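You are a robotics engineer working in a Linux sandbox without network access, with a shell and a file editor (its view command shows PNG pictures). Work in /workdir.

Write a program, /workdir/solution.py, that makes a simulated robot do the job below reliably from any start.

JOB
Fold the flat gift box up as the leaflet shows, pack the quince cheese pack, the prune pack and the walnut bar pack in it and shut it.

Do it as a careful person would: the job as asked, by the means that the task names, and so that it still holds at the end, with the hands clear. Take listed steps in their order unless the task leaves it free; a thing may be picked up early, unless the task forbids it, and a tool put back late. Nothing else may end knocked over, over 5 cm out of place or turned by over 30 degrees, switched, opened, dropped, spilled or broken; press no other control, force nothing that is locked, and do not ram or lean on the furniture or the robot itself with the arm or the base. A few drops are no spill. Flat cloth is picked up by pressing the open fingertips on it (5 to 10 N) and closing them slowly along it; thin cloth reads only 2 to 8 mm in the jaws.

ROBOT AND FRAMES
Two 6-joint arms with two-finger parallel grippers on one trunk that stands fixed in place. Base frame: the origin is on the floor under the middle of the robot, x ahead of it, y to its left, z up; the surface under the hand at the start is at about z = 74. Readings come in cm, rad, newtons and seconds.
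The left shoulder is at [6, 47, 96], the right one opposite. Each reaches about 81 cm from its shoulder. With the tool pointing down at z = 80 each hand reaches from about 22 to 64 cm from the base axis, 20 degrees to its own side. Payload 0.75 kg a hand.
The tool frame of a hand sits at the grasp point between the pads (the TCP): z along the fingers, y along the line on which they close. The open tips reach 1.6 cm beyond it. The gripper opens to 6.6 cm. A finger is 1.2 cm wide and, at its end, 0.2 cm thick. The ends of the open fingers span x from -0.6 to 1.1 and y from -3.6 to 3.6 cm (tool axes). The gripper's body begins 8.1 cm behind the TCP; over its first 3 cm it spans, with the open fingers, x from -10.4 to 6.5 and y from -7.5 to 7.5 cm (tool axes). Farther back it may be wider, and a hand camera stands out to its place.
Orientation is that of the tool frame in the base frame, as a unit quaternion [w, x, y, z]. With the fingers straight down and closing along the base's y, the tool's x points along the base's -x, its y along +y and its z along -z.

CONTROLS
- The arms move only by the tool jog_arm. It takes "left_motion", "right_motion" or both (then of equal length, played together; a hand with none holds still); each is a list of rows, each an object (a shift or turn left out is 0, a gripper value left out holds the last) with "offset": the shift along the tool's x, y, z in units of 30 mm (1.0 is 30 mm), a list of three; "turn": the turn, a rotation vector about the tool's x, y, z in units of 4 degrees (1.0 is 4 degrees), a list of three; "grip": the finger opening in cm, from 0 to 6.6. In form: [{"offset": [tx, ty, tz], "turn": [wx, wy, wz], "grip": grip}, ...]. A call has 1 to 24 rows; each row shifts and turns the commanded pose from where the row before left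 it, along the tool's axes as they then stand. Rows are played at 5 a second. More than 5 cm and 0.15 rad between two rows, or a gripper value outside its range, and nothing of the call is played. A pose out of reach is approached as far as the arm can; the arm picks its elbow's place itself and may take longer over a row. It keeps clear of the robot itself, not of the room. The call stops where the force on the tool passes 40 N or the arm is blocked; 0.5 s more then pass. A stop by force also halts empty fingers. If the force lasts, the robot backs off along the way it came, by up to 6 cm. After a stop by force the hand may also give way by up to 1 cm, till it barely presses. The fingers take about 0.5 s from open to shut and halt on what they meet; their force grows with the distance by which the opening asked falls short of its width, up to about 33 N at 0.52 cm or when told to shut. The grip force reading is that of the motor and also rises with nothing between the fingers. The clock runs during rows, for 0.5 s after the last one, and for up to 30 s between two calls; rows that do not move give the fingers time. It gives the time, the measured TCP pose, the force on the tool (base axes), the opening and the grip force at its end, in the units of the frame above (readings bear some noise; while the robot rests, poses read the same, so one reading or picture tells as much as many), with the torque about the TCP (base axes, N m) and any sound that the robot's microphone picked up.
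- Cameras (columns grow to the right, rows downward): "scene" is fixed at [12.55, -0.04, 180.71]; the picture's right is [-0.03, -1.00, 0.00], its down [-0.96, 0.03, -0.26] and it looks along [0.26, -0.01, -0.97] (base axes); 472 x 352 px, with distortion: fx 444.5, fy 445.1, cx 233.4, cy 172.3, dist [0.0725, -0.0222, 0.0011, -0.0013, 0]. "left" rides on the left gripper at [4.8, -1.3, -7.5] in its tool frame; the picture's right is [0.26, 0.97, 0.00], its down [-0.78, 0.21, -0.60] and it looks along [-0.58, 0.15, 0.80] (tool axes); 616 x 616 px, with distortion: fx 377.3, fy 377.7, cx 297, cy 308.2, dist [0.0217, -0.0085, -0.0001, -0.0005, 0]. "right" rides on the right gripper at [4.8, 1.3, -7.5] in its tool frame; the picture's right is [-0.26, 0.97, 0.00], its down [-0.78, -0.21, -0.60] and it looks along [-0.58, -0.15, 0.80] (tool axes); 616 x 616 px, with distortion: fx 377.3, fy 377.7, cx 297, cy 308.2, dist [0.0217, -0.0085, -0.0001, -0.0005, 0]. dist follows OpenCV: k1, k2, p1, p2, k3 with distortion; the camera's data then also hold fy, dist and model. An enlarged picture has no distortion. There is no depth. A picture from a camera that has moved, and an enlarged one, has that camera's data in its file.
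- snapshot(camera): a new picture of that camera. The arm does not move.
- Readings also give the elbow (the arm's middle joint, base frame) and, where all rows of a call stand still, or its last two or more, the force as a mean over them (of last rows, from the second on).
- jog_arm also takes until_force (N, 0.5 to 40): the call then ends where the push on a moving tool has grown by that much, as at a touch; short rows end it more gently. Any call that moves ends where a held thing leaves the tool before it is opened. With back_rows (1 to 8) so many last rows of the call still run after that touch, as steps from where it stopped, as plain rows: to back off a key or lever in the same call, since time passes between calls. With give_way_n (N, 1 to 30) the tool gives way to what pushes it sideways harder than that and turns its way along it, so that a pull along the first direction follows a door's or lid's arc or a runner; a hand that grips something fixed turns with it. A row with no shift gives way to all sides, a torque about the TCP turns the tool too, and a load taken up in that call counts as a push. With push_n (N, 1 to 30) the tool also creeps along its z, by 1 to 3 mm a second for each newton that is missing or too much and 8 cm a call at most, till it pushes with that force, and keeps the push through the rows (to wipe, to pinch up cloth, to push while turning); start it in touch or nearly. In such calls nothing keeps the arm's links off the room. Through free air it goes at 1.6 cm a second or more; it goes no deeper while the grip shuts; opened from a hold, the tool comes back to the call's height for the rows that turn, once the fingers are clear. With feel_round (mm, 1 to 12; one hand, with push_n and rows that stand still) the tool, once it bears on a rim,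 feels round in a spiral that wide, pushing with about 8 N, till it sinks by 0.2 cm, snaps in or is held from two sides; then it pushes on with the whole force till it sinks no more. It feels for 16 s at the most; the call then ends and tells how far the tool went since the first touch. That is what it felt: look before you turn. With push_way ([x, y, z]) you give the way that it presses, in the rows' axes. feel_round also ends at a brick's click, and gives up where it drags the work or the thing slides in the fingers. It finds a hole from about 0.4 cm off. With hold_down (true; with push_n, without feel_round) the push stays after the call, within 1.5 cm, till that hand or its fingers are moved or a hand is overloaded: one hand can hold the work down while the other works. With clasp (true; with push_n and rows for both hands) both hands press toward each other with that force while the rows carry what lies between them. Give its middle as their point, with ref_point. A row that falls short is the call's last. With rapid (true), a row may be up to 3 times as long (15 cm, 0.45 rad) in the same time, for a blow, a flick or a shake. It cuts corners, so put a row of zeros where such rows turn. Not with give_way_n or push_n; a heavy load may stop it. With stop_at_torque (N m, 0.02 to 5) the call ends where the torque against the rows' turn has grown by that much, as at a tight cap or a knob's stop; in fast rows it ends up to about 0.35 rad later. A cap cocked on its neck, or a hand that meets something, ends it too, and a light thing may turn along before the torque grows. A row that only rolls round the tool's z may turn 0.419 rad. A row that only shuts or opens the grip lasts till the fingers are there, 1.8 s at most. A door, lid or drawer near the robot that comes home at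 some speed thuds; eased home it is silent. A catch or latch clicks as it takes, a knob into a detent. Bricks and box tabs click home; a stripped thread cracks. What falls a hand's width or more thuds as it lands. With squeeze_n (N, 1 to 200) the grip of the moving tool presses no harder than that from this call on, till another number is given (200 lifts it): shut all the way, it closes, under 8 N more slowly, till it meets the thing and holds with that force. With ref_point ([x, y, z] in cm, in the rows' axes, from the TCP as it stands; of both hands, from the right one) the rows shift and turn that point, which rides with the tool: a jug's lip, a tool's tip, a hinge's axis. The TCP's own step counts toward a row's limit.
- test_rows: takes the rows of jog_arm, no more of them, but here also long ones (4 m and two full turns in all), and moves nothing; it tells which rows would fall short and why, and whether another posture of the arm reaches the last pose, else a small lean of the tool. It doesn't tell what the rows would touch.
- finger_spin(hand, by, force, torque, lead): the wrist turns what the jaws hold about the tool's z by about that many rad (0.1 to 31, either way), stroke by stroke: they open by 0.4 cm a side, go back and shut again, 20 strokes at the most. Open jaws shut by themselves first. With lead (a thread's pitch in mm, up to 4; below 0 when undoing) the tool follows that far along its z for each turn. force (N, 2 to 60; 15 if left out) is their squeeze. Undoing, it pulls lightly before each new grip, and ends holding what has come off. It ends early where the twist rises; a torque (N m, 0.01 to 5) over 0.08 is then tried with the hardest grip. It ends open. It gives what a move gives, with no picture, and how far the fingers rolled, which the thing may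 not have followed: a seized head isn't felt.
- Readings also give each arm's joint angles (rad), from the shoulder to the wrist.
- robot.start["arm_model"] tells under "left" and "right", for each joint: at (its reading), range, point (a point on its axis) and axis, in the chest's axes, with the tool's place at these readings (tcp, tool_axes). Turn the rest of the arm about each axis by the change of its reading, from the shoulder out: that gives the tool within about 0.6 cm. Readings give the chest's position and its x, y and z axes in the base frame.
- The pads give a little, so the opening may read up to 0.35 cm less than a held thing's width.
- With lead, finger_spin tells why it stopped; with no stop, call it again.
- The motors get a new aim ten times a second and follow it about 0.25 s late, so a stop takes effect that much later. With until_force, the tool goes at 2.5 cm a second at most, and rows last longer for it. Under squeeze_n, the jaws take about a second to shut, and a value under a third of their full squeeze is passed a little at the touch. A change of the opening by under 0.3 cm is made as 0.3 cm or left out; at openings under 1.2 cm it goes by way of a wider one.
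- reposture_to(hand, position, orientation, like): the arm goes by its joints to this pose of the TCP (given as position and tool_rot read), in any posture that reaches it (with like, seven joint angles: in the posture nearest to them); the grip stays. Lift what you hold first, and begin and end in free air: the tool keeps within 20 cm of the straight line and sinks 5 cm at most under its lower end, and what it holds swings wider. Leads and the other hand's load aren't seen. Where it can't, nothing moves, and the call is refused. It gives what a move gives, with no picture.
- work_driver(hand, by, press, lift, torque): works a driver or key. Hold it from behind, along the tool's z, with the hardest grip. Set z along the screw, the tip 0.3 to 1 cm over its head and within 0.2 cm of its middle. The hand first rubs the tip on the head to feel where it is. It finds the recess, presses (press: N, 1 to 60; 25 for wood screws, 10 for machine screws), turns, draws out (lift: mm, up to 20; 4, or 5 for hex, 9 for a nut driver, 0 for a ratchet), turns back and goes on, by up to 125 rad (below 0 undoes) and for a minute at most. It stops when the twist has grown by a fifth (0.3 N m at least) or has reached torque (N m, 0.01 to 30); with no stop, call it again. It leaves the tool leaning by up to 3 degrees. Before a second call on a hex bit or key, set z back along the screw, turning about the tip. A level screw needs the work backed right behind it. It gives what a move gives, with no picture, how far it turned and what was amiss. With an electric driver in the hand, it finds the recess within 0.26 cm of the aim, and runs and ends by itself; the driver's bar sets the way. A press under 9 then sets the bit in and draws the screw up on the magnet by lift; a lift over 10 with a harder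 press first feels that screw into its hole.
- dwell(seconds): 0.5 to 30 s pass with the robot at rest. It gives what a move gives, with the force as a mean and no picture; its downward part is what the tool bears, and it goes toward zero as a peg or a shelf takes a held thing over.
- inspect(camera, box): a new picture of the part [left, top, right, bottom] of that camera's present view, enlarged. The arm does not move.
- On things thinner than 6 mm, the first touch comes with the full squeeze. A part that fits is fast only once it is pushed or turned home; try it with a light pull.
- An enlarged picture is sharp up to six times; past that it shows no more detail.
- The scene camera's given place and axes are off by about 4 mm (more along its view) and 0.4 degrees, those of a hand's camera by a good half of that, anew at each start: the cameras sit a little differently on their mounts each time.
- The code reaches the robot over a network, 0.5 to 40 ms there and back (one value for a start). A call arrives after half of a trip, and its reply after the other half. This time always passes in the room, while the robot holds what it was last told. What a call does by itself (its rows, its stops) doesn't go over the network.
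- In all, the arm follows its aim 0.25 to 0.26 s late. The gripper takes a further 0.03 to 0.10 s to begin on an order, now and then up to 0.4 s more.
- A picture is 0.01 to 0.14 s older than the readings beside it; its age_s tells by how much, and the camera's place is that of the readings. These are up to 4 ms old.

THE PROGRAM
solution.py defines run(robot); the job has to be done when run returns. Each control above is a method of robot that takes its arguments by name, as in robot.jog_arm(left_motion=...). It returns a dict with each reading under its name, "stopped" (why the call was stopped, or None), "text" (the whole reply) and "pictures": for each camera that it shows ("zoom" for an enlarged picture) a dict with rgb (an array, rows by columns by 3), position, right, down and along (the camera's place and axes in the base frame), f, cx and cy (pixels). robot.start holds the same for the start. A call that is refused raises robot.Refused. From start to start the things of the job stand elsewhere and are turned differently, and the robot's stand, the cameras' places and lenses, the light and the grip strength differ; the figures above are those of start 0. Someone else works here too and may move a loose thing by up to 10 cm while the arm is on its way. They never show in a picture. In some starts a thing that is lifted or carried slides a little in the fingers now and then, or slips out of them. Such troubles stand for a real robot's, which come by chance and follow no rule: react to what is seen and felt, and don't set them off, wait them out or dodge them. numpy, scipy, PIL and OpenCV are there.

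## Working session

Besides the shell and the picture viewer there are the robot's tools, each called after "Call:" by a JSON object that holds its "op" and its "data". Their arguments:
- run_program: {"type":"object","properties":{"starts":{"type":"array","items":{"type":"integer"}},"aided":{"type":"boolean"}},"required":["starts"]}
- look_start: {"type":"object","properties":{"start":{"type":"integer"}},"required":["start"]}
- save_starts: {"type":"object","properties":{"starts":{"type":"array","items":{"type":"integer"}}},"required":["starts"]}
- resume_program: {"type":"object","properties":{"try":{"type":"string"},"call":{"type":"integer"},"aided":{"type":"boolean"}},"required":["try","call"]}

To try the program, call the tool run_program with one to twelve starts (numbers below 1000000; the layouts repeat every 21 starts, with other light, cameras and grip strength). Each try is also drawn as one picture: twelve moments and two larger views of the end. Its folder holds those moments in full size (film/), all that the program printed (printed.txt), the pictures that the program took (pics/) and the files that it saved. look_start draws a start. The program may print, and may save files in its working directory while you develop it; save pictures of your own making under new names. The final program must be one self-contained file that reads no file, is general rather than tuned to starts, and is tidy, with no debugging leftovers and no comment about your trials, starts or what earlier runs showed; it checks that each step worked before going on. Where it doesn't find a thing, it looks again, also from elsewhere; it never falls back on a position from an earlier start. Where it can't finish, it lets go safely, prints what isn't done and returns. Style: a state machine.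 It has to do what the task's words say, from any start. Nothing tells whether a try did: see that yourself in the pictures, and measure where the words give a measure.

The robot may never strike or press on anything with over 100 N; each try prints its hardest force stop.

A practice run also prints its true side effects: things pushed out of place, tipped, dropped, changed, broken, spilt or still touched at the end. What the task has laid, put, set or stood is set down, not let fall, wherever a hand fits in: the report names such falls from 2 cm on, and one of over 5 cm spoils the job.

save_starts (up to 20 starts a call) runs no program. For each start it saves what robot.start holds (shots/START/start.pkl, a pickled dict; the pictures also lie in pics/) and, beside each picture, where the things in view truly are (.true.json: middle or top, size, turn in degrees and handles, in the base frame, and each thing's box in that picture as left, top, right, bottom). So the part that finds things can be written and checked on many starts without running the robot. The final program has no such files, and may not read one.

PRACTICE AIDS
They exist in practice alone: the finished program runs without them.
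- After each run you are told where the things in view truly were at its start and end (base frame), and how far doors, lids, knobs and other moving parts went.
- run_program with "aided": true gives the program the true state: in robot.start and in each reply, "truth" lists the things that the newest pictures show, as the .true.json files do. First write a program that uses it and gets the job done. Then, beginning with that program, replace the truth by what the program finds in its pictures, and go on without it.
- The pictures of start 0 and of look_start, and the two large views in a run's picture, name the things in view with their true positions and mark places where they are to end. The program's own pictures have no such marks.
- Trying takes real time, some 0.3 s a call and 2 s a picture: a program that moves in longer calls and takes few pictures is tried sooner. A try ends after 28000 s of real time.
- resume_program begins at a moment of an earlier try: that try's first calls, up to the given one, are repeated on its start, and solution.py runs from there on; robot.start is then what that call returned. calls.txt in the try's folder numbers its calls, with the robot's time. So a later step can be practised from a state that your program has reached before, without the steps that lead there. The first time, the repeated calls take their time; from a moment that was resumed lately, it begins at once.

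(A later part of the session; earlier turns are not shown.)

```bash
cd /workdir/dev; cat base.py model.py
```

```text
import copy
import itertools
import math
import re
import numpy as np
import cv2
from scipy.optimize import least_squares
from scipy.spatial.transform import Rotation as Rot

def unit(v):
    v = np.asarray(v, float)
    return v / np.linalg.norm(v)
def rotv(v): return Rot.from_rotvec(np.asarray(v, float)).as_matrix()
def rot(axis, deg): return rotv(unit(axis) * math.radians(deg))
def logR(R): return Rot.from_matrix(R).as_rotvec()
def qmat(q): return Rot.from_quat([q[1], q[2], q[3], q[0]]).as_matrix()
def matq(R):
    q = Rot.from_matrix(R).as_quat(); return [float(q[3]), float(q[0]), float(q[1]), float(q[2])]
def tool(z, y):
    z = unit(z); y = np.asarray(y, float); y = unit(y - z * (y @ z))
    return np.column_stack([np.cross(y, z), y, z])
def tand(a):
    return math.tan(math.radians(a))


def polar(a):
    return math.cos(math.radians(a)), math.sin(math.radians(a))
def f1(v, n=1): return np.round(np.asarray(v, float), n).tolist()

def log(*a):
    with open('log.txt', 'a') as f: print(*a, file=f)
SHORT = {'left side': 'near', 'right side': 'far', 'left front ear': 'near_fe', 'right front ear': 'far_fe', 'left back ear': 'near_be', 'right back ear': 'far_be', 'front wall': 'front', 'wall top': 'top', 'inner wall': 'inner', 'back wall': 'back', 'lid': 'lid', 'left lid wing': 'near_wing', 'right lid wing': 'far_wing', 'lid flap': 'flap'}
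def project(pic, P):
    P = np.atleast_2d(np.asarray(P, float)) - pic['position']
    z = P @ pic['along']; x = P @ pic['right'] / z; y = P @ pic['down'] / z
    if 'dist' in pic:
        k1, k2, p1, p2, k3 = pic['dist']; r2 = x * x + y * y; k = 1 + r2 * (k1 + r2 * (k2 + r2 * k3))
        x, y = x * k + 2 * p1 * x * y + p2 * (r2 + 2 * x * x), y * k + p1 * (r2 + 2 * y * y) + 2 * p2 * x * y
    return np.column_stack([pic['f'] * x + pic['cx'], pic.get('fy', pic['f']) * y + pic['cy']])
CARD = 0.3
def _mirror(poly): return [(-x, y) for x, y in poly][::-1]
def _flip(poly): return [(x, -y) for x, y in poly][::-1]
def _sym(half): return list(half) + _mirror(half)
_SIDE = [(8.65, -8.83), (13.72, -8.83), (13.72, 8.83), (8.65, 8.83)]
_FEAR = [(8.97, -14.72), (12.5, -14.72), (13.5, -12.73), (13.5, -8.83), (8.97, -8.83)]
_BEAR = [(8.97, 8.83), (13.5, 8.83), (13.5, 12.55), (12.5, 14.52), (8.97, 14.52)]
_WING = [(8.25, 14.8), (9.05, 14.97), (9.85, 15.5), (10.65, 16.45), (11.5, 17.8), (12.4, 19.45), (12.4, 28.95), (8.25, 30.55)]
# name: parent, a point of the crease, its axis, outline (anticlockwise, in the flat blank)
PANELS = {
    'base': (None, None, None, _sym([(8.65, -9.16), (8.65, 9.16)])),
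    'far': ('base', (8.65, 0), (0, -1), _SIDE),
    'near': ('base', (-8.65, 0), (0, 1), _mirror(_SIDE)),
    'far_fe': ('far', (0, -8.83), (-1, 0), _FEAR),
    'near_fe': ('near', (0, -8.83), (-1, 0), _mirror(_FEAR)),
    'far_be': ('far', (0, 8.83), (1, 0), _BEAR),
    'near_be': ('near', (0, 8.83), (1, 0), _mirror(_BEAR)),
    'front': ('base', (0, -9.16), (-1, 0), _sym([(8.72, -14.26), (8.72, -9.16)])),
    'top': ('front', (0, -14.26), (-1, 0), _sym([(8.35, -14.93), (8.35, -14.26)])),
    'inner': ('top', (0, -14.93), (-1, 0), _sym([(3.0, -19.72), (3.2, -20.04), (6.25, -20.04), (6.45, -19.72), (8.03, -19.72), (8.33, -14.93)])),
    'back': ('base', (0, 9.16), (1, 0), _sym([(8.62, 9.16), (8.62, 14.26)])),
    'lid': ('back', (0, 14.26), (1, 0), _sym([(8.22, 14.26), (8.22, 31.3)])),
    'far_wing': ('lid', (8.25, 0), (0, -1), _WING),
    'near_wing': ('lid', (-8.25, 0), (0, 1), _mirror(_WING)),
    'flap': ('lid', (0, 31.3), (1, 0), _sym([(7.68, 31.3), (6.5, 35.5)])),
}
def panel_frames(ang):
    """Each panel's (R, t): flat blank coordinates (z = 0 in mid card) to box coordinates."""
    tipped, pivot = Rx(math.radians(ang.get('tilt', 0.0))), np.array([0, -9.31, -CARD / 2])
    out = {'base': (tipped, pivot - tipped @ pivot)}
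    for n, (par, pt, ax, _) in PANELS.items():
        if par is None: continue
        a = math.radians(ang.get(n, 0.0)); c = np.array([pt[0], pt[1], 0.0])
        Q = Rx(a * ax[0]) if ax[0] else Ry(a * ax[1])
        R, t = out[par]
        out[n] = (R @ Q, t + R @ (c - Q @ c))
    return out
```

```bash
cd /workdir/dev; cat arms.py plan.py
```

```text
STIFF = np.array([80.0, 165.0, 130.0, 22.0, 35.0, 18.0])
SLACK = np.array([0.006, 0.012, 0.006, 0.006, 0.003, 0.007])
SAG = np.array([0, 0.042, 0.031, 0.03, 0.06, 0])
DOWN = tool([0, 0, -1], [0, 1, 0])
SIDE = {'left': 1, 'right': -1}


class Setback(Exception):
    """A step did not go as planned."""


class Arms:
    """Moves the soft arms to true poses: allows for their sag, friction and reading errors, and for wanted forces."""

    def __init__(self, robot):
        self.robot, self.last = robot, robot.start
        self.est, self.room, self.clicks = Estimate(), Room(), 0
        self.sent, self.aim, self.q, self.carrying = {}, {}, {}, False
        self.rests = {h: (33, 36 * SIDE[h], 102) for h in HANDS}
        self.slack = {h: np.zeros(6) for h in HANDS}
        self.bias = {h: np.zeros(6) for h in HANDS}
        for h in HANDS:
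            self.adopt(h)

    def call(self, control, **args):
        try:
            reply = getattr(self.robot, control)(**args)
        except self.robot.Refused as refusal:
            for h in HANDS:
                self.adopt(h, keep_command=True)
            raise Setback(str(refusal)) from None
        if 'left_position' in reply:
            self.last = reply
        self.clicks += str(reply.get('heard')).count('click')
        return reply

    def read(self, h):
        return np.array(self.last[h + '_position'], float), qmat(self.last[h + '_tool_rot'])

    def read_joints(self, h):
        q = np.delete(np.array(self.last[h + '_joint angles'], float), 2)
        exact = ik(h, *self.read(h), q)
        return q if exact is None else exact

    def opening(self, h):
        return self.last[h + '_gripper_width']

    def posture(self, h):
        return self.read_joints(h) + self.est.x[OFFSET[h]]

    def pose(self, h):
        return fk(h, self.posture(h))

    def balls(self, h):
        return arm_balls(h, self.posture(h), self.opening(h))

    def miss(self, h):
        (p, R), a = self.pose(h), self.aim[h]
        return p - a.p + (R - a.R) @ a.at

    def adopt(self, h, keep_command=False):
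        self.q[h], self.aim[h] = self.posture(h), Aim(*self.pose(h))
        if not keep_command:
            self.sent[h] = self.read(h)
        self.slack[h][:] = 0

    def reposture(self, h, p, R):
        self.call('reposture_to', hand=h, position=[float(v) for v in p], orientation=matq(R))
        self.adopt(h)
        self.sent[h] = (np.array(p, float), R)

    def command(self, h, a):
        """The pose to be sent so that the hand comes to the aim."""
        q = ik(h, a.p, a.R, self.q[h])
        if q is None or (q < LIMITS[:, 0]).any() or (q > LIMITS[:, 1]).any():
            raise Setback('a pose is out of reach')
        self.bias[h] *= math.exp(-np.abs(q - self.q[h]).max() / 0.6)
        self.slack[h] = np.clip(self.slack[h] + 3 * (q - self.q[h]), -SLACK, SLACK)
        self.q[h] = q
        _, _, axes, pts = fk(h, q, True)
        torque = np.cross(axes, a.p + a.R @ a.at - pts) @ a.force / 100
        sag = SAG * (np.cross(axes, a.p - a.R[:, 2] * 10 - pts) @ [0, 0, -0.01])
        return fk(h, q - self.est.x[OFFSET[h]] + self.slack[h] + self.bias[h] - sag + torque / STIFF)

    def play(self, aims, **options):
        """Sends both hands through their lists of aims, a row or more for each; card may slip on the way."""
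        rows, poses, origin = {h: [] for h in aims}, {h: [self.sent[h]] for h in aims}, []
        for i in range(max(len(v) for v in aims.values())):
            steps = {}
            for h, seq in aims.items():
                a = seq[min(i, len(seq) - 1)]
                (p, R), (p2, R2) = poses[h][-1], self.command(h, a)
                steps[h] = p, R, p2 - p, logR(R.T @ R2), a.grip
            n = max(math.ceil(max(np.linalg.norm(d) / 4.5, np.linalg.norm(w) / 0.14, 1)) for _, _, d, w, _ in steps.values())
            origin += [i] * n
            for h, (p, R, d, w, grip) in steps.items():
                for j in range(1, n + 1):
                    row = {'offset': (poses[h][-1][1].T @ d / n / 3).tolist(), 'turn': (np.degrees(w) / n / 4).tolist()}
                    rows[h].append(row if grip is None else dict(row, grip=float(grip)))
                    poses[h].append((p + d * j / n, R @ rotv(w * j / n)))
        self.aim.update({h: seq[-1] for h, seq in aims.items()})
        for k in range(0, len(origin), 24):
            reply = self.call('jog_arm', **{h + '_motion': v[k:k + 24] for h, v in rows.items()}, **options)
            short = [line for line in reply['text'].splitlines() if 'out of reach' in line]
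            why = reply['stopped'] or ' '.join(short)
            row = re.search(r'row (\d+)', why)
            played = min(k + (int(row[1]) if row else 24), len(origin))
            self.sent.update({h: v[played] for h, v in poses.items()})
            if not why:
                continue
            rest = {h: aims[h][min(origin[played - 1], len(aims[h]) - 1):] if h in aims else [self.aim[h]] for h in HANDS}
            for h in HANDS:
                self.adopt(h, keep_command=not reply['stopped'] and h + ' hand' not in why)
            if 'left the tool' not in why or self.carrying:
                raise Setback(why)
            return self.play(rest, **options)

    @staticmethod
    def between(a, way, step=2.5, turn=5.5):
        """Aims in short steps from a through the way, each leg straight for its point `at`."""
        out = []
        for b in way:
            w, start, end = logR(a.R.T @ b.R), a.p + a.R @ b.at, b.p + b.R @ b.at
            n = math.ceil(max(1, np.linalg.norm(end - start) / step, math.degrees(np.linalg.norm(w)) / turn,
                              np.linalg.norm(b.force - a.force) / 6) - 1e-6)
            for t in np.arange(1, n + 1) / n:
                R = a.R @ rotv(w * t)
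                grip = b.grip if None in (a.grip, b.grip) else a.grip + (b.grip - a.grip) * t
                out.append(Aim(start + (end - start) * t - R @ b.at, R, grip, a.force + (b.force - a.force) * t, b.at))
            a = b
        return out

    def go(self, ways, step=2.5, turn=5.5, **options):
        self.play({h: self.between(self.aim[h], way, step, turn) for h, way in ways.items()}, **options)

    def settle(self, h, tolerance=0.15):
        """Corrects what the hand still misses of its aim, in free air."""
        for _ in range(2):
            if np.linalg.norm(self.miss(h)) < tolerance:
                return
            d = self.q[h] - self.posture(h)
            self.bias[h] += 0.6 * d
            self.slack[h] = np.clip(self.slack[h] + d * (np.abs(d) > 0.0015), -SLACK, SLACK)
            self.play({h: [self.aim[h]]})

    def dwell(self, seconds):
        self.call('dwell', seconds=seconds)

    def home(self, h):
        return Aim(self.rests[h], DOWN, 6.6)

    def route(self, h, stops, grip):
        """Aims along straight lines in joint space through these postures."""
        out, a = [], self.q[h]
        for b in stops:
            n = int(np.max(np.abs(b - a) / [0.055, 0.055, 0.07, 0.12, 0.12, 0.135])) + 1
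            out += [Aim(*fk(h, a + (b - a) * (i + 1) / n), grip) for i in range(n)]
            a = b
        return out

    def raised(self, h, a, height):
        """The posture of an aim lifted to this height, drawn toward the shoulder as far as reach demands."""
        q = ik(h, a.p, a.R)
        inward = unit((MIRROR[h] @ SHOULDER - a.p) * [1, 1, 0])
        for d in range(0, 20, 2):
            up = ik(h, a.p + UP * max(0, height - a.p[2]) + inward * d, a.R, q)
            if up is not None and ease(up) > 0.5:
                return up
        return q

    def travel(self, h, goal):
        """Takes a hand through free air to an aim, by the shortest of several ways that has room."""
        end = ik(h, goal.p, goal.R)
        if end is None:
            raise Setback('a pose is out of reach')
        here, home = Aim(*fk(h, self.q[h])), ik(h, self.home(h).p, DOWN)
        ways = [[end]]
        for height in (86, 92, 100):
            a, b = self.raised(h, here, height), self.raised(h, goal, height)
            ways += [[a, end], [b, end], [a, b, end], [a, np.r_[home[:5], a[5]], np.r_[home[:5], b[5]], b, end]]
        other, box, best = self.balls(OTHER[h]), self.est.box(), None
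        grip = self.opening(h) if goal.grip is None else goal.grip
        for stops in ways:
            aims = self.route(h, stops, goal.grip)
            rooms, q = [], self.q[h]
            for a in [here] + aims:
                q = ik(h, a.p, a.R, q)
                balls = arm_balls(h, q, grip)
                rooms.append(min(2.0, self.room.gap(balls), gap(balls, other), box_gap(balls, box), balls[:FINGERS, 2].min() - TABLE - 3))
            k = np.arange(len(rooms))
            wanted = np.minimum(2.0, np.minimum(rooms[0] + 0.3 * k, rooms[-1] + 0.3 * k[::-1]))
            cost = len(aims) + 100 * max(0, np.max(wanted - rooms) - 0.3)
            if best is None or cost < best[0]:
                best = cost, aims
            if cost == len(aims):
                break
        self.play({h: best[1][:-1] + [goal]})
HANDS = ('left', 'right')
OTHER = {'left': 'right', 'right': 'left'}
TABLE, TIP = 74.0, 1.6
UP = np.array([0.0, 0.0, 1.0])
PLATE_EDGE, PLATE_Z = 17.3, (84.0, 88.0)
HAND_BALLS = np.array([[0, -5.4, -9, 2.9], [0, -1.8, -9, 2.9], [0, 1.8, -9, 2.9], [0, 5.4, -9, 2.9], [5, 0, -8.3, 2.0],
                       [-8.3, 0, -11.3, 2.9], [-4, 0, -11.5, 2.2], [0, 0, -13, 3.0], [0, 0, -17, 3.3], [0, 0, -20, 3.7]])
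FINGER_BALLS = np.array([[0, 0.25, 0.9, 0.6], [0, 0.55, -0.8, 1.15], [0, 1.0, -3.0, 1.8], [0, 1.5, -5.6, 2.4]])
FINGERS = 2 * len(FINGER_BALLS)
RADII = np.r_[FINGER_BALLS[:, 3], FINGER_BALLS[:, 3], HAND_BALLS[:, 3], 4.2, 4.2, [3.6] * 5]
STAY = np.eye(3)[None], np.zeros((1, 3))


class Aim:
    """A pose of the TCP, the opening, the force that the point `at` (tool axes) is to exert there, and the folds by then."""
    folds = {}

    def __init__(self, p, R, grip=None, force=(0, 0, 0), at=(0, 0, TIP)):
        self.p, self.R, self.grip = np.array(p, float), R, grip
        self.force, self.at = np.array(force, float), np.array(at, float)

    def moved(self, shift, grip=None, force=(0, 0, 0)):
        return Aim(self.p + shift, self.R, self.grip if grip is None else grip, force, self.at)


def finger_edges(grip, sides=(1, -1)):
    """Points along the long edges of the tapering fingers, in tool axes."""
    u = np.arange(0, 6.5, 0.1)
    return np.vstack([np.column_stack([a * (0.6 + 0.3 * u), s * (grip / 2 + t * (0.2 + 0.4 * u)), TIP - u])
                      for s in sides for a in (1, -1) for t in (0, 1)])


def hand_balls(grip):
    """Balls (x, y, z, radius) that cover the fingers and then the hand, in tool axes."""
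    finger = FINGER_BALLS + [0, grip / 2, 0, 0]
    return np.vstack([finger, finger * [1, -1, 1, 1], HAND_BALLS])


def placed_balls(p, R, elbow, local):
    """The balls of the hand and then of the forearm, for one pose or an array of them."""
    wrist = (p - R[..., 2] * WRIST)[..., None, :]
    forearm = wrist + np.linspace(0.15, 1, 7)[:, None] * (elbow[..., None, :] - wrist)
    centres = np.concatenate([p[..., None, :] + local[..., :3] @ R.swapaxes(-1, -2), forearm], -2)
    return np.concatenate([centres, np.broadcast_to(RADII[:, None], (*centres.shape[:-1], 1))], -1)


def arm_balls(h, q, grip):
    p, R, _, pts = fk(h, q, True)
    return placed_balls(p, R, pts[2], hand_balls(grip))


def silhouette(h, q, grip):
    """Balls that cover the whole arm."""
    pts = fk(h, q, True)[3]
    return np.vstack([arm_balls(h, q, grip)] + [[*(pts[1] + t * (pts[2] - pts[1])), 4.5] for t in np.linspace(0, 1, 7)])


def gap(a, b):
    return np.min(np.linalg.norm(a[:, None, :3] - b[None, :, :3], axis=2) - a[:, None, 3] - b[None, :, 3])


def plate_gap(balls):
    out = np.maximum(balls[..., 0:3:2] - [PLATE_EDGE, PLATE_Z[1]], 0)
    out[..., 1] += np.maximum(PLATE_Z[0] - balls[..., 2], 0)
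    return np.min(np.linalg.norm(out, axis=-1) - balls[..., 3], -1)


def box_gap(balls, box):
    """How far the balls stay from the panels, each taken as the rectangle round it."""
    Rs, ts = box.frames()
    local = np.einsum('pbi,pij->pbj', balls[None, :, :3] - ts[:, None], Rs)
    out = np.maximum(np.maximum(PANEL_LOW[:, None] - local, local - PANEL_HIGH[:, None]), 0)
    return np.min(np.linalg.norm(out, axis=2) - balls[:, 3])


PANEL_LOW = np.array([[*np.min(p[3], 0), -CARD / 2] for p in PANELS.values()])
PANEL_HIGH = np.array([[*np.max(p[3], 0), CARD / 2] for p in PANELS.values()])


class Room:
    """What stands round the work: the robot's own plate, the table and the leaflet."""

    def __init__(self):
        self.near_edge = PLATE_EDGE
        self.foot, self.top = None, None
        self.least_y = 2.0

    def leaflet_gap(self, balls):
        if self.foot is None:
            return 99.0
        a, b = self.foot
        along = unit(b - a)
        s, d, z = (balls[..., :2] - a) @ along, (balls[..., :2] - a) @ [along[1], -along[0]], balls[..., 2] - TABLE
        front = z * math.sin(LEAFLET_LEAN) - d * math.cos(LEAFLET_LEAN)
        return np.min(np.max([front, -s, s - LEAFLET[0], z - LEAFLET[1]], 0) - balls[..., 3], -1)

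    def box_gap(self, corners):
        """How well a box stands: clear of the leaflet and the robot, with its base on the table."""
        points = np.concatenate([corners, 0 * corners[..., :1]], -1)
        return np.minimum(np.minimum(self.leaflet_gap(points), plate_gap(points)), corners[..., :4, 0].min(-1) - self.near_edge + 2.5)

    def on_table(self, points):
        i, j = np.clip(np.round((points[:, :2] - MAP_LOW) / CELL).astype(int), 0, np.array(MAP_SHAPE) - 1).T
        return self.top[i, j].all()

    def open_top(self):
        """The cells of the table's map that the leaflet cannot hide."""
        a, b = self.foot
        along = unit(b - a)
        return self.top & ((plan_points(TABLE)[:, :2] - a) @ [along[1], -along[0]] < -1.5).reshape(MAP_SHAPE)

    def places(self):
        """Places (x, y, yaw) to which the box may be slid."""
        return np.array(list(itertools.product(np.arange(30.0, 46), np.arange(self.least_y, 11, 2.0), np.radians(range(-10, 11, 5)))))

    def gap(self, balls):
        table = np.min(balls[..., FINGERS:, 2] - balls[..., FINGERS:, 3], -1) - TABLE
        return np.minimum(np.minimum(plate_gap(balls) + 0.3, table), self.leaflet_gap(balls) - 0.3)


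def ease(q):
    """How far postures are from the ends of the arm's reach and of its joints, weighed like centimetres."""
    stretch = np.sqrt(UPPER ** 2 + FORE ** 2 + 2 * UPPER * FORE * np.cos(q[..., 2] - UPPER_BEND))
    joints = np.minimum(q - LIMITS[:, 0], LIMITS[:, 1] - q).min(-1)
    return np.min([59.6 - stretch, 12 * (joints - 0.08), 10 * (q[..., 4] - 0.25)], 0)


def moved_by(moves, points):
    """These points after each of the moves, which are a turn and a shift."""
    return np.asarray(points) @ moves[0].swapaxes(1, 2) + moves[1][:, None]


def swept(h, aims, room, box=None, moves=STAY):
    """The least room that a hand has at these aims after each move of the work, and the balls that it fills after the first."""
    P, R = moved_by(moves, [a.p for a in aims]), moves[0][:, None] @ np.array([a.R for a in aims])
    q, elbows, beyond = postures(h, P, R)
    balls = placed_balls(P, R, elbows, np.array([hand_balls(6.6 if a.grip is None else a.grip) for a in aims]))
    least = np.minimum(ease(np.unwrap(q, axis=1)) - 3 * beyond, room.gap(balls)).min(1)
    for a, filled in zip(aims, balls[0]):
        if box is not None and a.folds is not None:
            least = np.minimum(least, box_gap(filled[FINGERS:], box.bent(a.folds)) + 1.2)
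    return least, np.vstack(balls[0])
```

```bash
cd /workdir/dev; sed -n 1,480p job.py
```

```text
X, Y = np.array([1.0, 0, 0]), np.array([0, 1.0, 0])
CLEAR_Y, OPEN_TABLE = -23.0, np.array([38.0, -28.0, TABLE])


def leaning(toward, angle):
    """The direction of fingers whose hand leans toward a level direction."""
    c, s = polar(angle)
    return -c * UP - s * unit(toward)


class Job(Arms):
    def __init__(self, robot):
        super().__init__(robot)
        self.holding, self.packs, self.done, self.tries = {}, {}, set(), 0
        self.casts, self.whole = {cam: [] for cam in ('scene', *HANDS)}, None

    # ---- seeing

    def view(self, cam, region=None):
        if region is None:
            pic = self.call('snapshot', camera=cam)['pictures'][cam]
        else:
            pic = self.call('inspect', camera=cam, box=[int(v) for v in region])['pictures']['zoom']
        view = View(pic, cam) if cam == 'scene' else View(pic, cam, self.read_joints(cam), self.read(cam))
        arms = [self.balls(h)[:FINGERS] if h == cam else silhouette(h, self.posture(h), self.opening(h)) for h in HANDS]
        view.screens = np.vstack(arms) + [0, 0, 0, 0.2]
        self.est.admit(view)
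        if len(self.casts[cam]) < 3:
            self.casts[cam] += colour_casts(view, TABLE)
        view.balance(np.median(self.casts[cam] or [0.0]))
        view.screens = np.vstack([view.screens] + [pack.balls() for pack in self.packs.values()])
        return view

    def overhead(self, points):
        """An enlarged scene picture of these points."""
        whole = self.est.admit(self.whole)
        u = whole.project(np.array(points, float))
        size = np.array([whole.w, whole.h])
        half = size * np.clip(np.max((np.ptp(u, axis=0) + 24) / size), 0.17, 1) / 2
        middle = np.clip((u.min(0) + u.max(0)) / 2, half, size - half)
        return self.view('scene', np.r_[middle - half, middle + half])

    def look(self, views, **seek):
        """Updates the estimate from these views; the folds in seek are sought between two angles."""
        views = [self.view(w) if isinstance(w, str) else w for w in views]
        best = None
        for slack, reaches in ((0.08, (20, 12, 8, 5, 4, 3)), (0.7, (60, 40, 25, 15, 8, 5, 3))):
            est = copy.deepcopy(self.est)
            est.loosen(slack, 2 * slack)
            x = est.fit(views, reaches, skip=[k for name in seek for k in BELOW[name]])[0] if seek else est.x
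            for name, angle in est.scan(views, x, seek).items():
                est.expect(4, **{name: angle})
                x[est.index(name)] = angle
            est.x, est.C, share, good = est.fit(views, (8, 5, 4, 3) if seek else reaches, x)
            if best is None or good > 1.2 * best[1] + 5:
                best = share, good, est
            if share > 0.6:
                break
        share, good, est = best
        if share > 0.25:
            self.est = est
        self.seen('+'.join(w.cam[0] for w in views) + ('*' if slack > .5 else ''), share, good)
        return share

    def confirm(self, h, **seek):
        """Looks from a hand before it touches the box; a plan is void once the box has gone elsewhere."""
        before = self.est.box().p
        share = self.look([h], **seek)
        if share < 0.3:
            share = self.look([self.overhead(self.corners())])
        if share < 0.3 or np.linalg.norm(self.est.box().p - before) > 2.5:
            raise Setback('the box is not where it was')

    def angle(self, name):
        return self.est.x[self.est.index(name)]

    # ---- aims in the box's frame

    def place(self, point, z, y, grip, at=(0, 0, TIP), force=(0, 0, 0)):
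        """The aim that puts the tool's point `at` on a point of the box's frame, whose heights count from the table."""
        box = self.est.box()
        R = box.R @ tool(z, y)
        return Aim(box.p - UP * CARD / 2 + box.R @ np.array(point, float) - R @ np.array(at, float), R, grip, box.R @ np.array(force, float), at)

    def against(self, name, angles, point, z, y, grip, finger=0, depth=1.2, push=0.0, clear=0.0):
        """The aim at which a finger (0: both) touches a panel's outer face, reaching past a point of its edge."""
        Rp, tp = panel_frames(dict(self.est.box().ang, **angles))[name]
        R, at = tool(z, y), np.array([0, finger * grip / 2, TIP])
        tip = Rp @ [*point, 0] + tp + depth * R[:, 2]
        pts = (tip + (finger_edges(grip, (finger,) if finger else (1, -1)) - at) @ R.T - tp) @ Rp
        over = pts[inside(PANELS[name][3], pts[:, 0], pts[:, 1]), 2]
        tip = tip - Rp[:, 2] * ((over.max() if len(over) else 0) + CARD / 2 + clear)
        return self.place(tip + UP * CARD / 2, z, y, grip, at, Rp[:, 2] * push)

    def toward_shoulder(self, h, point):
        box = self.est.box()
        return unit(((MIRROR[h] @ SHOULDER - box.p) @ box.R - np.array([point[0], point[1], 0])) * [1, 1, 0])

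    def presses(self, h, spots, leans=(25, 35, 15, 45)):
        """Aims for pressing on the base with both fingertips, the handier ones first."""
        for lean in leans:
            for swing in (0, 30, -30, 60, -60):
                for spot in spots:
                    toward = rot(UP, swing) @ self.toward_shoulder(h, spot)
                    yield self.place([*spot, CARD + 0.6 * polar(lean)[1]], leaning(toward, lean), np.cross(toward, UP), 5.0)

    def rank(self, h, options, way, spots, enough, folds, moves):
        """For each move of the box: the room of the first option whose way has enough, that option, and a press for the other hand."""
        box, presses = self.est.box().bent(folds), {}
        best, picks = np.full(len(moves[0]), -9.0), [(None, None)] * len(moves[0])
        for option in options:
            room, balls = swept(h, way(*option), self.room, box, moves)
            room = np.minimum(room, enough)
            if spots is not None and (room > best).any():
                where = tuple(spots(*option))
                presses[where] = presses.get(where) or list(self.beside(OTHER[h], where, box, moves))
                choices = ((np.minimum(own, gap(balls, filled) + 0.2), press) for own, filled, press in presses[where])
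            else:
                choices = [(room, None)]
            for left, press in choices:
                both = np.minimum(room, left)
                for i in np.flatnonzero(both > best):
                    best[i], picks[i] = both[i], (option, press)
                if (best >= room).all():
                    break
            if (best >= enough).all():
                break
        return best, picks

    def choose(self, h, options, way, spots=None, enough=1.0, least=-1.0, folds=()):
        best, picks = self.rank(h, options, way, spots, enough, folds, STAY)
        return (best[0], *picks[0]) if best[0] > least else (best[0], None, None)

    def beside(self, g, spots, box, moves):
        for press in self.presses(g, spots):
            own, filled = swept(g, [press, press.moved(UP * 6)], self.room, box, moves)
            shanks = np.delete(filled[:FINGERS], [0, FINGERS // 2], 0)
            yield np.minimum(own, box_gap(shanks, box) + 0.7), filled, press

    def corners(self):
        Rs, ts = self.est.box().frames()
        return np.array([t + R @ [*c, 0] for R, t, panel in zip(Rs, ts, PANELS.values()) for c in panel[3]])

    def standing(self, moves, footing):
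        """How well the box stands after each move; at its point `footing`, a fingertip must not come down on the table's edge."""
        room = self.room.box_gap(moved_by(moves, self.corners()))
        if footing is not None:
            room = np.minimum(room, np.abs(moved_by(moves, [self.est.box().point('base', *footing)])[:, 0, 0] - self.room.near_edge) - 0.4)
        return room

    def best_place(self, wish, h, options, way, spots, footing, folds):
        """The place for the box that leaves the hands most room and is near the wish, and that room."""
        here, places = self.est.x[PLACE].copy(), np.vstack([[*wish, 0], self.room.places()])
        turns = np.array([Rz(yaw) for yaw in places[:, 2]])
        moves = turns, places * [1, 1, 0] - turns @ [*wish, 0]
        self.est.x[PLACE] = places[0]
        rooms = np.minimum(self.rank(h, options, way, spots, 1.8, folds, moves)[0], self.standing(moves, footing))
        self.est.x[PLACE] = here
        best = 1 + np.argmax((rooms - 0.05 * np.linalg.norm((places - places[0]) * [1, 0.7, 15], axis=1))[1:])
        return places[best], rooms[best]

    def arrange(self, wish, h, options, way, spots=None, footing=None, folds=()):
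        """Chooses an option and a press; where the hands have too little room, first slides the box to a better place."""
        best = None
        for attempt in range(5):
            room, option, press = self.choose(h, options, way, spots, 1.3, folds=folds)
            room = min(room, self.standing(STAY, footing)[0], self.est.box().p[1] - self.room.least_y + 2.5)
            log('   choose', h, round(room, 1), option, '' if press is None else f1(np.r_[(press.p + press.R[:, 2] * TIP - self.est.box().p) @ self.est.box().R, press.R[:, 2] @ self.est.box().R]))
            if room < 0.9 and best is None:
                best = self.best_place(wish, h, options, way, spots, footing, folds)
                log('   place', f1(best[0], 2), round(best[1], 1))
            if room >= 0.9 or room > max(-0.3, min(0.9, best[1] - 0.4) - 0.2 * attempt):
                return option, press
            if best[1] < -0.3:
                break
            (self.carry_box if 'front' in self.done else self.drag)(*best[0])
        raise Setback('the hands have no room')

    def bear(self, h, press, force):
        """Lowers a hand onto its aim until it presses about this hard, going by how the force's reading grows."""
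        self.go({h: [press.moved(UP * 1.2)]}, step=2)
        idle, sent = self.last[h + '_force'][2], force - 9
        for _ in range(4):
            self.go({h: [press.moved(0, force=-sent * UP)]})
            lack = force + idle - self.last[h + '_force'][2]
            self.show(f'bear {force} sent {sent:.0f} idle {idle:.0f}', h)
            if lack < 2:
                break
            sent += min(lack, 6)
        self.holding[h] = self.aim[h]
        if self.miss(h)[2] > 1.1:
            raise Setback('the pressing fingers did not get down')

    def hold(self, h, press, force):
        before = self.est.box().p
        self.travel(h, press.moved(UP * 6))
        self.confirm(h)
        self.bear(h, press.moved(self.est.box().p - before), force)

    def wipe(self, ways, force):
        """Leads pressing hands along their ways, pulling as hard as the friction of what they slide demands."""
        pulls = {h: 0.7 * force * (way[-1].p - way[0].p) / max(1.5, np.linalg.norm(way[-1].p - way[0].p)) for h, way in ways.items()}
        self.play({h: [a.moved(0, force=a.force + pulls[h] * min(1, i / 4)) for i, a in enumerate(way)] for h, way in ways.items()})
        self.show('wiped', 'both')
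        self.play({h: [self.aim[h].moved(-self.miss(h) * [1, 1, 0], force=self.aim[h].force)] for h in ways})
        self.aim.update({h: way[-1] for h, way in ways.items()})
        self.show('dragged', 'both')

    def let_go(self, h):
        if self.holding.pop(h, None) is None:
            return
        a = self.aim[h]
        if a.grip == 0:
            self.go({h: [a.moved(0, 4.0)] * 2 + [self.backed(a.moved(0, 4.0), 6.5)]}, step=2)
        else:
            self.go({h: [a.moved(0, force=np.maximum(a.force, 0) * UP), a.moved(UP * 6)]}, step=2)

    def withdraw(self):
        """Takes both hands out of the scene camera's view, the working one first."""
        for h in sorted(HANDS, key=lambda h: h in self.holding):
            self.let_go(h)
            if np.linalg.norm(self.aim[h].p - self.home(h).p) > 1:
                self.travel(h, self.home(h))

    def survey(self, **seek):
        self.withdraw()
        before = copy.deepcopy(self.est)
        share = self.look([self.overhead(self.corners())], **seek)
        if share < 0.5:
            first, self.est = self.est, before
            self.find(range(-40, 41, 2))
            if self.look([self.overhead(self.corners())], **seek) < share:
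                self.est = first

    def find(self, turns):
        self.whole = self.view('scene')
        place, score = find_box(self.whole, self.est.box(), turns)
        log('   find', f1(place, 2), round(float(score), 2))
        if score < 0.25:
            raise Setback('the box is not in sight')
        for i, sd in enumerate((1.5, 1.5, 0.04)):
            self.est.reset(i, place[i], sd)

    def braced(self, h, force):
        """The holding aim of the other hand, set against a push of this one."""
        a = self.holding[OTHER[h]]
        return a.moved(0, force=a.force - 0.75 * force * [1, 1, 0])

    # ---- folding

    def edge_aim(self, edge, lean, flip, tilt, angle, push=0.0, lift=0.0, out=0.0, high=0.0):
        """The outer fingertip on a flat panel's edge as it swings up, pushing toward its crease."""
        crease, outward, length, along = edge
        c, s = polar(angle)
        radial, tangent = c * outward + s * UP, c * UP - s * outward
        z = -UP - outward * tand(tilt) - along * tand(lean)
        point = crease + (length + out) * radial + UP * (0.05 + 0.6 * polar(abs(lean))[1] * 0.5 + high)
        return self.place(point, z, flip * outward, 6.6, (0, flip * 3.3, TIP), lift * tangent - push * radial)

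    def prise_way(self, edge, lean, flip, top, tilt=5):
        def aim(*args, **kw):
            return self.edge_aim(edge, lean, flip, tilt, *args, **kw)
        return [aim(0, out=0.8, high=6), aim(0, out=1.0), aim(top), aim(top - 10, out=1.5)]

    def engage(self, h, edge, lean, flip, tilt, push):
        """Sets a fingertip on the table and pushes it against a flat panel's edge."""
        def aim(*args, **kw):
            return self.edge_aim(edge, lean, flip, tilt, 0, *args, **kw)
        self.travel(h, aim(out=0.9, high=6))
        self.confirm(h)
        self.go({h: [aim(out=0.9, high=1.5)]})
        self.est.loosen(0.1, 0.3)
        self.look([h])
        self.go({h: [aim(out=0.7, high=0.5), aim(lift=-3, out=0.7)]})
        self.show('down', h)
        for part in (0.55, 1):
            a = aim(push * part, -3)
            self.go({h: [a], OTHER[h]: [self.braced(h, a.force)]})
        self.show('in', h)

    def prise(self, h, edge, lean, flip, top, tilt=5, push=8.5, lift=3.5):
        """Lifts a flat panel by the friction of a fingertip that pushes on its edge."""
        def aim(*args, **kw):
            return self.edge_aim(edge, lean, flip, tilt, *args, **kw)
        g = OTHER[h]
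        self.engage(h, edge, lean, flip, tilt, push)
        angles = top * np.linspace(0, 1, 24) ** 1.5
        way = [aim(a, push, lift * min(1, a * edge[2] / 110)) for a in angles]
        self.play({h: way, g: [self.braced(h, a.force) for a in way]})
        self.show('up', h)
        lag = -self.miss(h) @ self.est.box().R @ (polar(top)[0] * UP - polar(top)[1] * edge[1])
        if lag > 0.9:
            more = aim(top, push, lift + min(4, 2.5 * lag))
            self.play({h: self.between(way[-1], [more], step=0.5) * 2, g: [self.braced(h, more.force)]})
            self.show('more', h)
        self.go({h: [aim(top, out=0.3), aim(top - 10, out=1.5)], g: [self.holding[g]]})
        self.est.loosen(0.4, 1.5)

    def side_push(self, name, place, lean, flip, angle, **kw):
        """The outer finger on a side or a wing, to push it over inward."""
        s, crease, edge = -PANELS[name][2][1], PANELS[name][1][0], max(PANELS[name][3], key=lambda c: abs(c[0]))[0]
        depth = min(1.2 + max(0, angle - 90) / 65, abs(edge - crease) * polar(min(angle, 90))[1] - 0.3)
        z = -UP - s * X * tand(10) - Y * tand(lean)
        return self.against(name, {name: angle, 'back': 0, 'lid': 0}, (edge, place), z, flip * s * X, np.interp(angle, [25, 70], [6.6, 3.6]), flip,
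                            max(depth, 0.3), **kw)

    def lay_over(self, h, name, option, start, top, force, tolerance):
        """Pushes a side or a wing far over and holds it there, so that it springs back no farther than upright."""
        def push(angle, **kw):
            return self.side_push(name, *option, angle, **kw)
        outward = self.est.box().R @ X * -PANELS[name][2][1]
        self.go({h: [push(start).moved(outward * 1.3 + UP * 3), push(start).moved(outward * 1.0)]})
        self.settle(h, 0.25)
        self.show('beside', h)
        self.go({h: [push(start)] + [push(b, push=min(2.5, (b - start) / 10)) for b in np.linspace(start, 134, 20)]})
        for _ in range(4):
            self.go({h: [push(top, push=force)]}, step=0.5)
            self.show('over', h)
            short = self.miss(h)[2]
            if short < tolerance or force > 16:
                break
            force += min(4, 1 + 5 * (short - tolerance))
        self.dwell(10)
        self.show('held', h)
        self.go({h: [push(b) for b in np.linspace(top, 80, 10)] + [push(80).moved(UP * 5)]})
        self.est.loosen(0.3, 1)
        self.est.expect(8, **{name: 0.59 * top})

    def fold_side(self, name, h='left'):
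        s, prised, start, top = 1 if name == 'far' else -1, 60, 17, 150
        def edge(place):
            return np.array([s * 8.65, place, 0]), s * X, 5.07, Y
        def way(place, lean, flip):
            pushes = [self.side_push(name, place, lean, flip, a) for a in (start, 90, top)]
            return self.prise_way(edge(place), lean, flip, prised) + [pushes[0].moved(self.est.box().R @ X * s)] + pushes[1:]
        options = [(place, lean, flip) for lean in (4, 10, 0, -6) for place in (0, 3, -3, 6, -6) for flip in (-s, s)]
        option, press = self.arrange((35 if s > 0 else 40, 4), h, options, way, lambda place, *_: [(-s * d, place + e) for e in (0, -2) for d in (2, 4)], (s * 14.4, 0))
        self.hold(OTHER[h], press, 13)
        if self.angle(name) < 30:
            self.prise(h, edge(option[0]), *option[1:], prised, push=8.5 + self.tries)
            self.est.expect(8, **{name: 25})
            self.look([h])
        else:
            self.travel(h, self.side_push(name, *option, start).moved(self.est.box().R @ X * s * 1.3 + UP * 8))
            self.confirm(h)
        self.lay_over(h, name, option, start, top, 6.0 + self.tries, 0.5)
        self.est.expect(8, **{name + '_fe': -9, name + '_be': -9})
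        self.survey(**{name: (0, 105)})

    def pinch(self, name, angles, point, inward, flip, grip):
        """The aim whose fingertips lie on both faces of a panel at this point of the blank, pointing along `inward`."""
        Rp, tp = panel_frames(dict(self.est.box().ang, **angles))[name]
        aim = self.place(Rp @ [*point, 0][:3] + tp + UP * CARD / 2, Rp @ [*inward, 0], flip * Rp[:, 2], grip)
        aim.folds = angles
        return aim

    @staticmethod
    def backed(a, distance):
        return a.moved(-a.R[:, 2] * distance)

    def shut(self, h, a):
        self.play({h: [a.moved(0, 0.0)] * 3})
        if not 0.03 < self.opening(h) < 0.6:
            raise Setback('the card is not between the fingers')

    def fold_ear(self, name, top=150):
        side, h = PANELS[name][0], 'right' if name.endswith('fe') else 'left'
        s, e = (1 if side == 'far' else -1), SIDE[h]
        def aim(flip, angle, grip=0.0, lean=90):
            return self.pinch(name, {name: angle, side: lean}, (s * 11.6, e * 12.4), (-s, 0), flip, grip)
        def astride(flip):
            upright, leant = aim(flip, a, 4.0), aim(flip, a, 4.0, self.angle(side))
            return upright.moved(leant.p - upright.p)
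        def way(flip):
            return [astride(flip)] + [aim(flip, b) for b in np.linspace(a, top, 6)]
        a = self.angle(name)
        (flip,), press = self.arrange((34 if s > 0 else 38, 4), h, [(1,), (-1,)], way, lambda _: [(0, -e * 3), (0, -e * 5), (-s * 2.5, -e * 4), (-s * 3, -e), (-s * 5, -e * 3)])
        self.hold(OTHER[h], press, 9)
        self.travel(h, self.backed(astride(flip), 4))
        self.confirm(h, **{name: (a - 36, a + 36)} if self.tries else {})
        a = self.angle(name)
        self.go({h: [self.backed(astride(flip), 4), astride(flip)]}, step=1.5)
        self.shut(h, self.aim[h])
        self.show('shut', h)
        self.go({h: [aim(flip, b) for b in np.linspace(a, top, 22)]}, turn=7)
        self.show('ear', h)
        self.dwell(8)
        self.go({h: [aim(flip, b) for b in np.linspace(top, 89, 9)]}, turn=7)
        loose = aim(flip, 89, 2.0)
        self.go({h: [loose, loose, self.backed(loose, 4)]})
        self.est.loosen(0.3, 1)
        self.est.expect(3, **{side: 88, name: 88})
        self.survey()

    def raise_front(self, h='right'):
        edge = np.array([0, -14.93, 0]), -Y, 4.79, X
        def held(flip, front, grip=0.0):
            return self.pinch('inner', {'front': front, 'top': 0, 'inner': 55 * (1 - front / 92)}, (0, -17.9), (0, 1), flip, grip)
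        def way(flip):
            return self.prise_way(edge, 0, flip, 64, 25) + [held(-flip, a) for a in (0, 45, 92)]
        (flip,), press = self.arrange((35, 4), h, [(1,), (-1,)], way, lambda _: [(0, 3), (0, 5), (0, 1)])
        self.hold(OTHER[h], press, 13)
        self.est.expect(3, top=0)
        if self.tries:
            self.travel(h, self.edge_aim(edge, 0, flip, 25, 54, out=1.5, high=2))
            self.confirm(h, inner=(0, 60))
        if self.angle('inner') < 18:
            self.prise(h, edge, 0, flip, 64, 25, push=8 + self.tries)
            self.est.expect(3, front=0, top=0)
            self.look([h], inner=(0, 60))
        if self.angle('inner') < 9:
            raise Setback('the inner wall did not come up')
        shut, frame = held(-flip, 0), self.est.box().R
        under = shut.moved(-shut.R[:, 1] * flip * 1.35, 3.0)
        def low(y, z, force=0.0):
            return self.place([0, y, z], shut.R[:, 2] @ frame, shut.R[:, 1] @ frame, 3.0, (0, flip * 1.5, TIP), -force * UP)
        self.go({h: [low(-21.2, 2.0), low(-20.8, 0.3, 1), low(-19.0, 0.4), under]}, step=1)
        self.show('under', h)
        self.play({h: [shut.moved(-shut.R[:, 1] * flip * (g / 2 - 0.15), g) for g in (2.2, 1.3)]})
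        self.shut(h, shut)
        self.show('shut', h)
        self.go({h: [held(-flip, a) for a in np.linspace(0, 92, 20)]})
        self.show('front up', h)
        self.dwell(5)
        self.go({h: [held(-flip, a) for a in np.linspace(92, 60, 5)] + [held(-flip, 60, 3.0)] * 2 + [self.backed(held(-flip, 60, 3.0), 4)]})
        self.est.loosen(0.3, 1)
        self.est.expect(3, front=47, top=4, inner=17)
        self.survey(front=(0, 90))

    def crease_top(self, h='right'):
        """Bends the crease at the front wall's top, with the pads over the narrow strip beyond it."""
        def held(flip, front, top, grip=0.0):
            return self.pinch('top', {'front': front, 'top': top}, (0, -14.36), (0, 1), flip, grip)
        def astride(flip):
            return held(flip, self.angle('front'), self.angle('top') + self.angle('inner') / 2, 3.5)
        def way(flip):
            return [self.backed(astride(flip), 7), astride(flip), held(flip, 35, 50), held(flip, 20, 100)]
        (flip,), press = self.arrange((35, 4), h, [(1,), (-1,)], way, lambda _: [(0, 3), (0, 5), (0, 1)])
        self.hold(OTHER[h], press, 12)
        self.travel(h, self.backed(astride(flip), 7))
        self.confirm(h)
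        self.go({h: [self.backed(astride(flip), 3)]})
        self.look([h])
        self.go({h: [astride(flip)]}, step=1)
        self.settle(h)
        a = self.angle('front')
        self.shut(h, astride(flip))
        self.show('shut', h)
        self.go({h: [held(flip, np.interp(b, [0, 100], [a, 20]), b) for b in np.linspace(10, 50, 8)]})
        self.show('top', h)
        self.go({h: [held(flip, np.interp(b, [0, 100], [a, 20]), b) for b in np.linspace(50, 100, 8)]})
        self.show('top', h)
        self.dwell(5)
        loose = held(flip, 40, 65, 3.5)
        self.go({h: [held(flip, 40, 65), loose, loose, self.backed(loose, 7)]})
        self.est.loosen(0.3, 1)
        self.est.expect(5, front=38, top=48, inner=19)
        self.look([h])

    def roll_front(self, h='right'):
        def on(flip, front, top, inner, tilt, grip, push=0.0, clear=0.0):
            Rp, tp = panel_frames({'front': front, 'top': top, 'inner': inner})['inner']
            point = Rp @ [0, -18.4, -0.3 - clear] + tp + UP * CARD / 2
            return self.place(point, -UP + Y * tand(tilt), flip * Y, grip, (0, flip * grip / 2, TIP), push * Rp[:, 2])
        def start(flip, clear):
            return on(flip, *[self.angle(n) for n in ('front', 'top', 'inner')], 20, 6.0, clear=clear)
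        def squeeze(flip, grip, height=0.6, out=0.0):
            return self.place([0, grip / 2 - 9.31 - out, height], -UP, flip * Y, grip)
        def rolling(flip):
            return [on(flip, 72, 65, 30, 20, 6.0, 1.5), on(flip, 90, 75, 35, 20, 5.6, 3), on(flip, 90, 88, 55, 3, 4.4, 4)]
        def way(flip):
            return [start(flip, 2.2)] + rolling(flip) + [squeeze(flip, 1.0)]
        (flip,), press = self.arrange((35, 4), h, [(1,), (-1,)], way, lambda _: [(0, 3), (0, 5), (0, 1)])
        if OTHER[h] not in self.holding:
            self.hold(OTHER[h], press, 12)
        if self.angle('front') < 78:
            self.travel(h, start(flip, 2.2).moved(UP * 3))
            if self.tries:
                self.confirm(h)
            self.go({h: [start(flip, 2.2)]})
```

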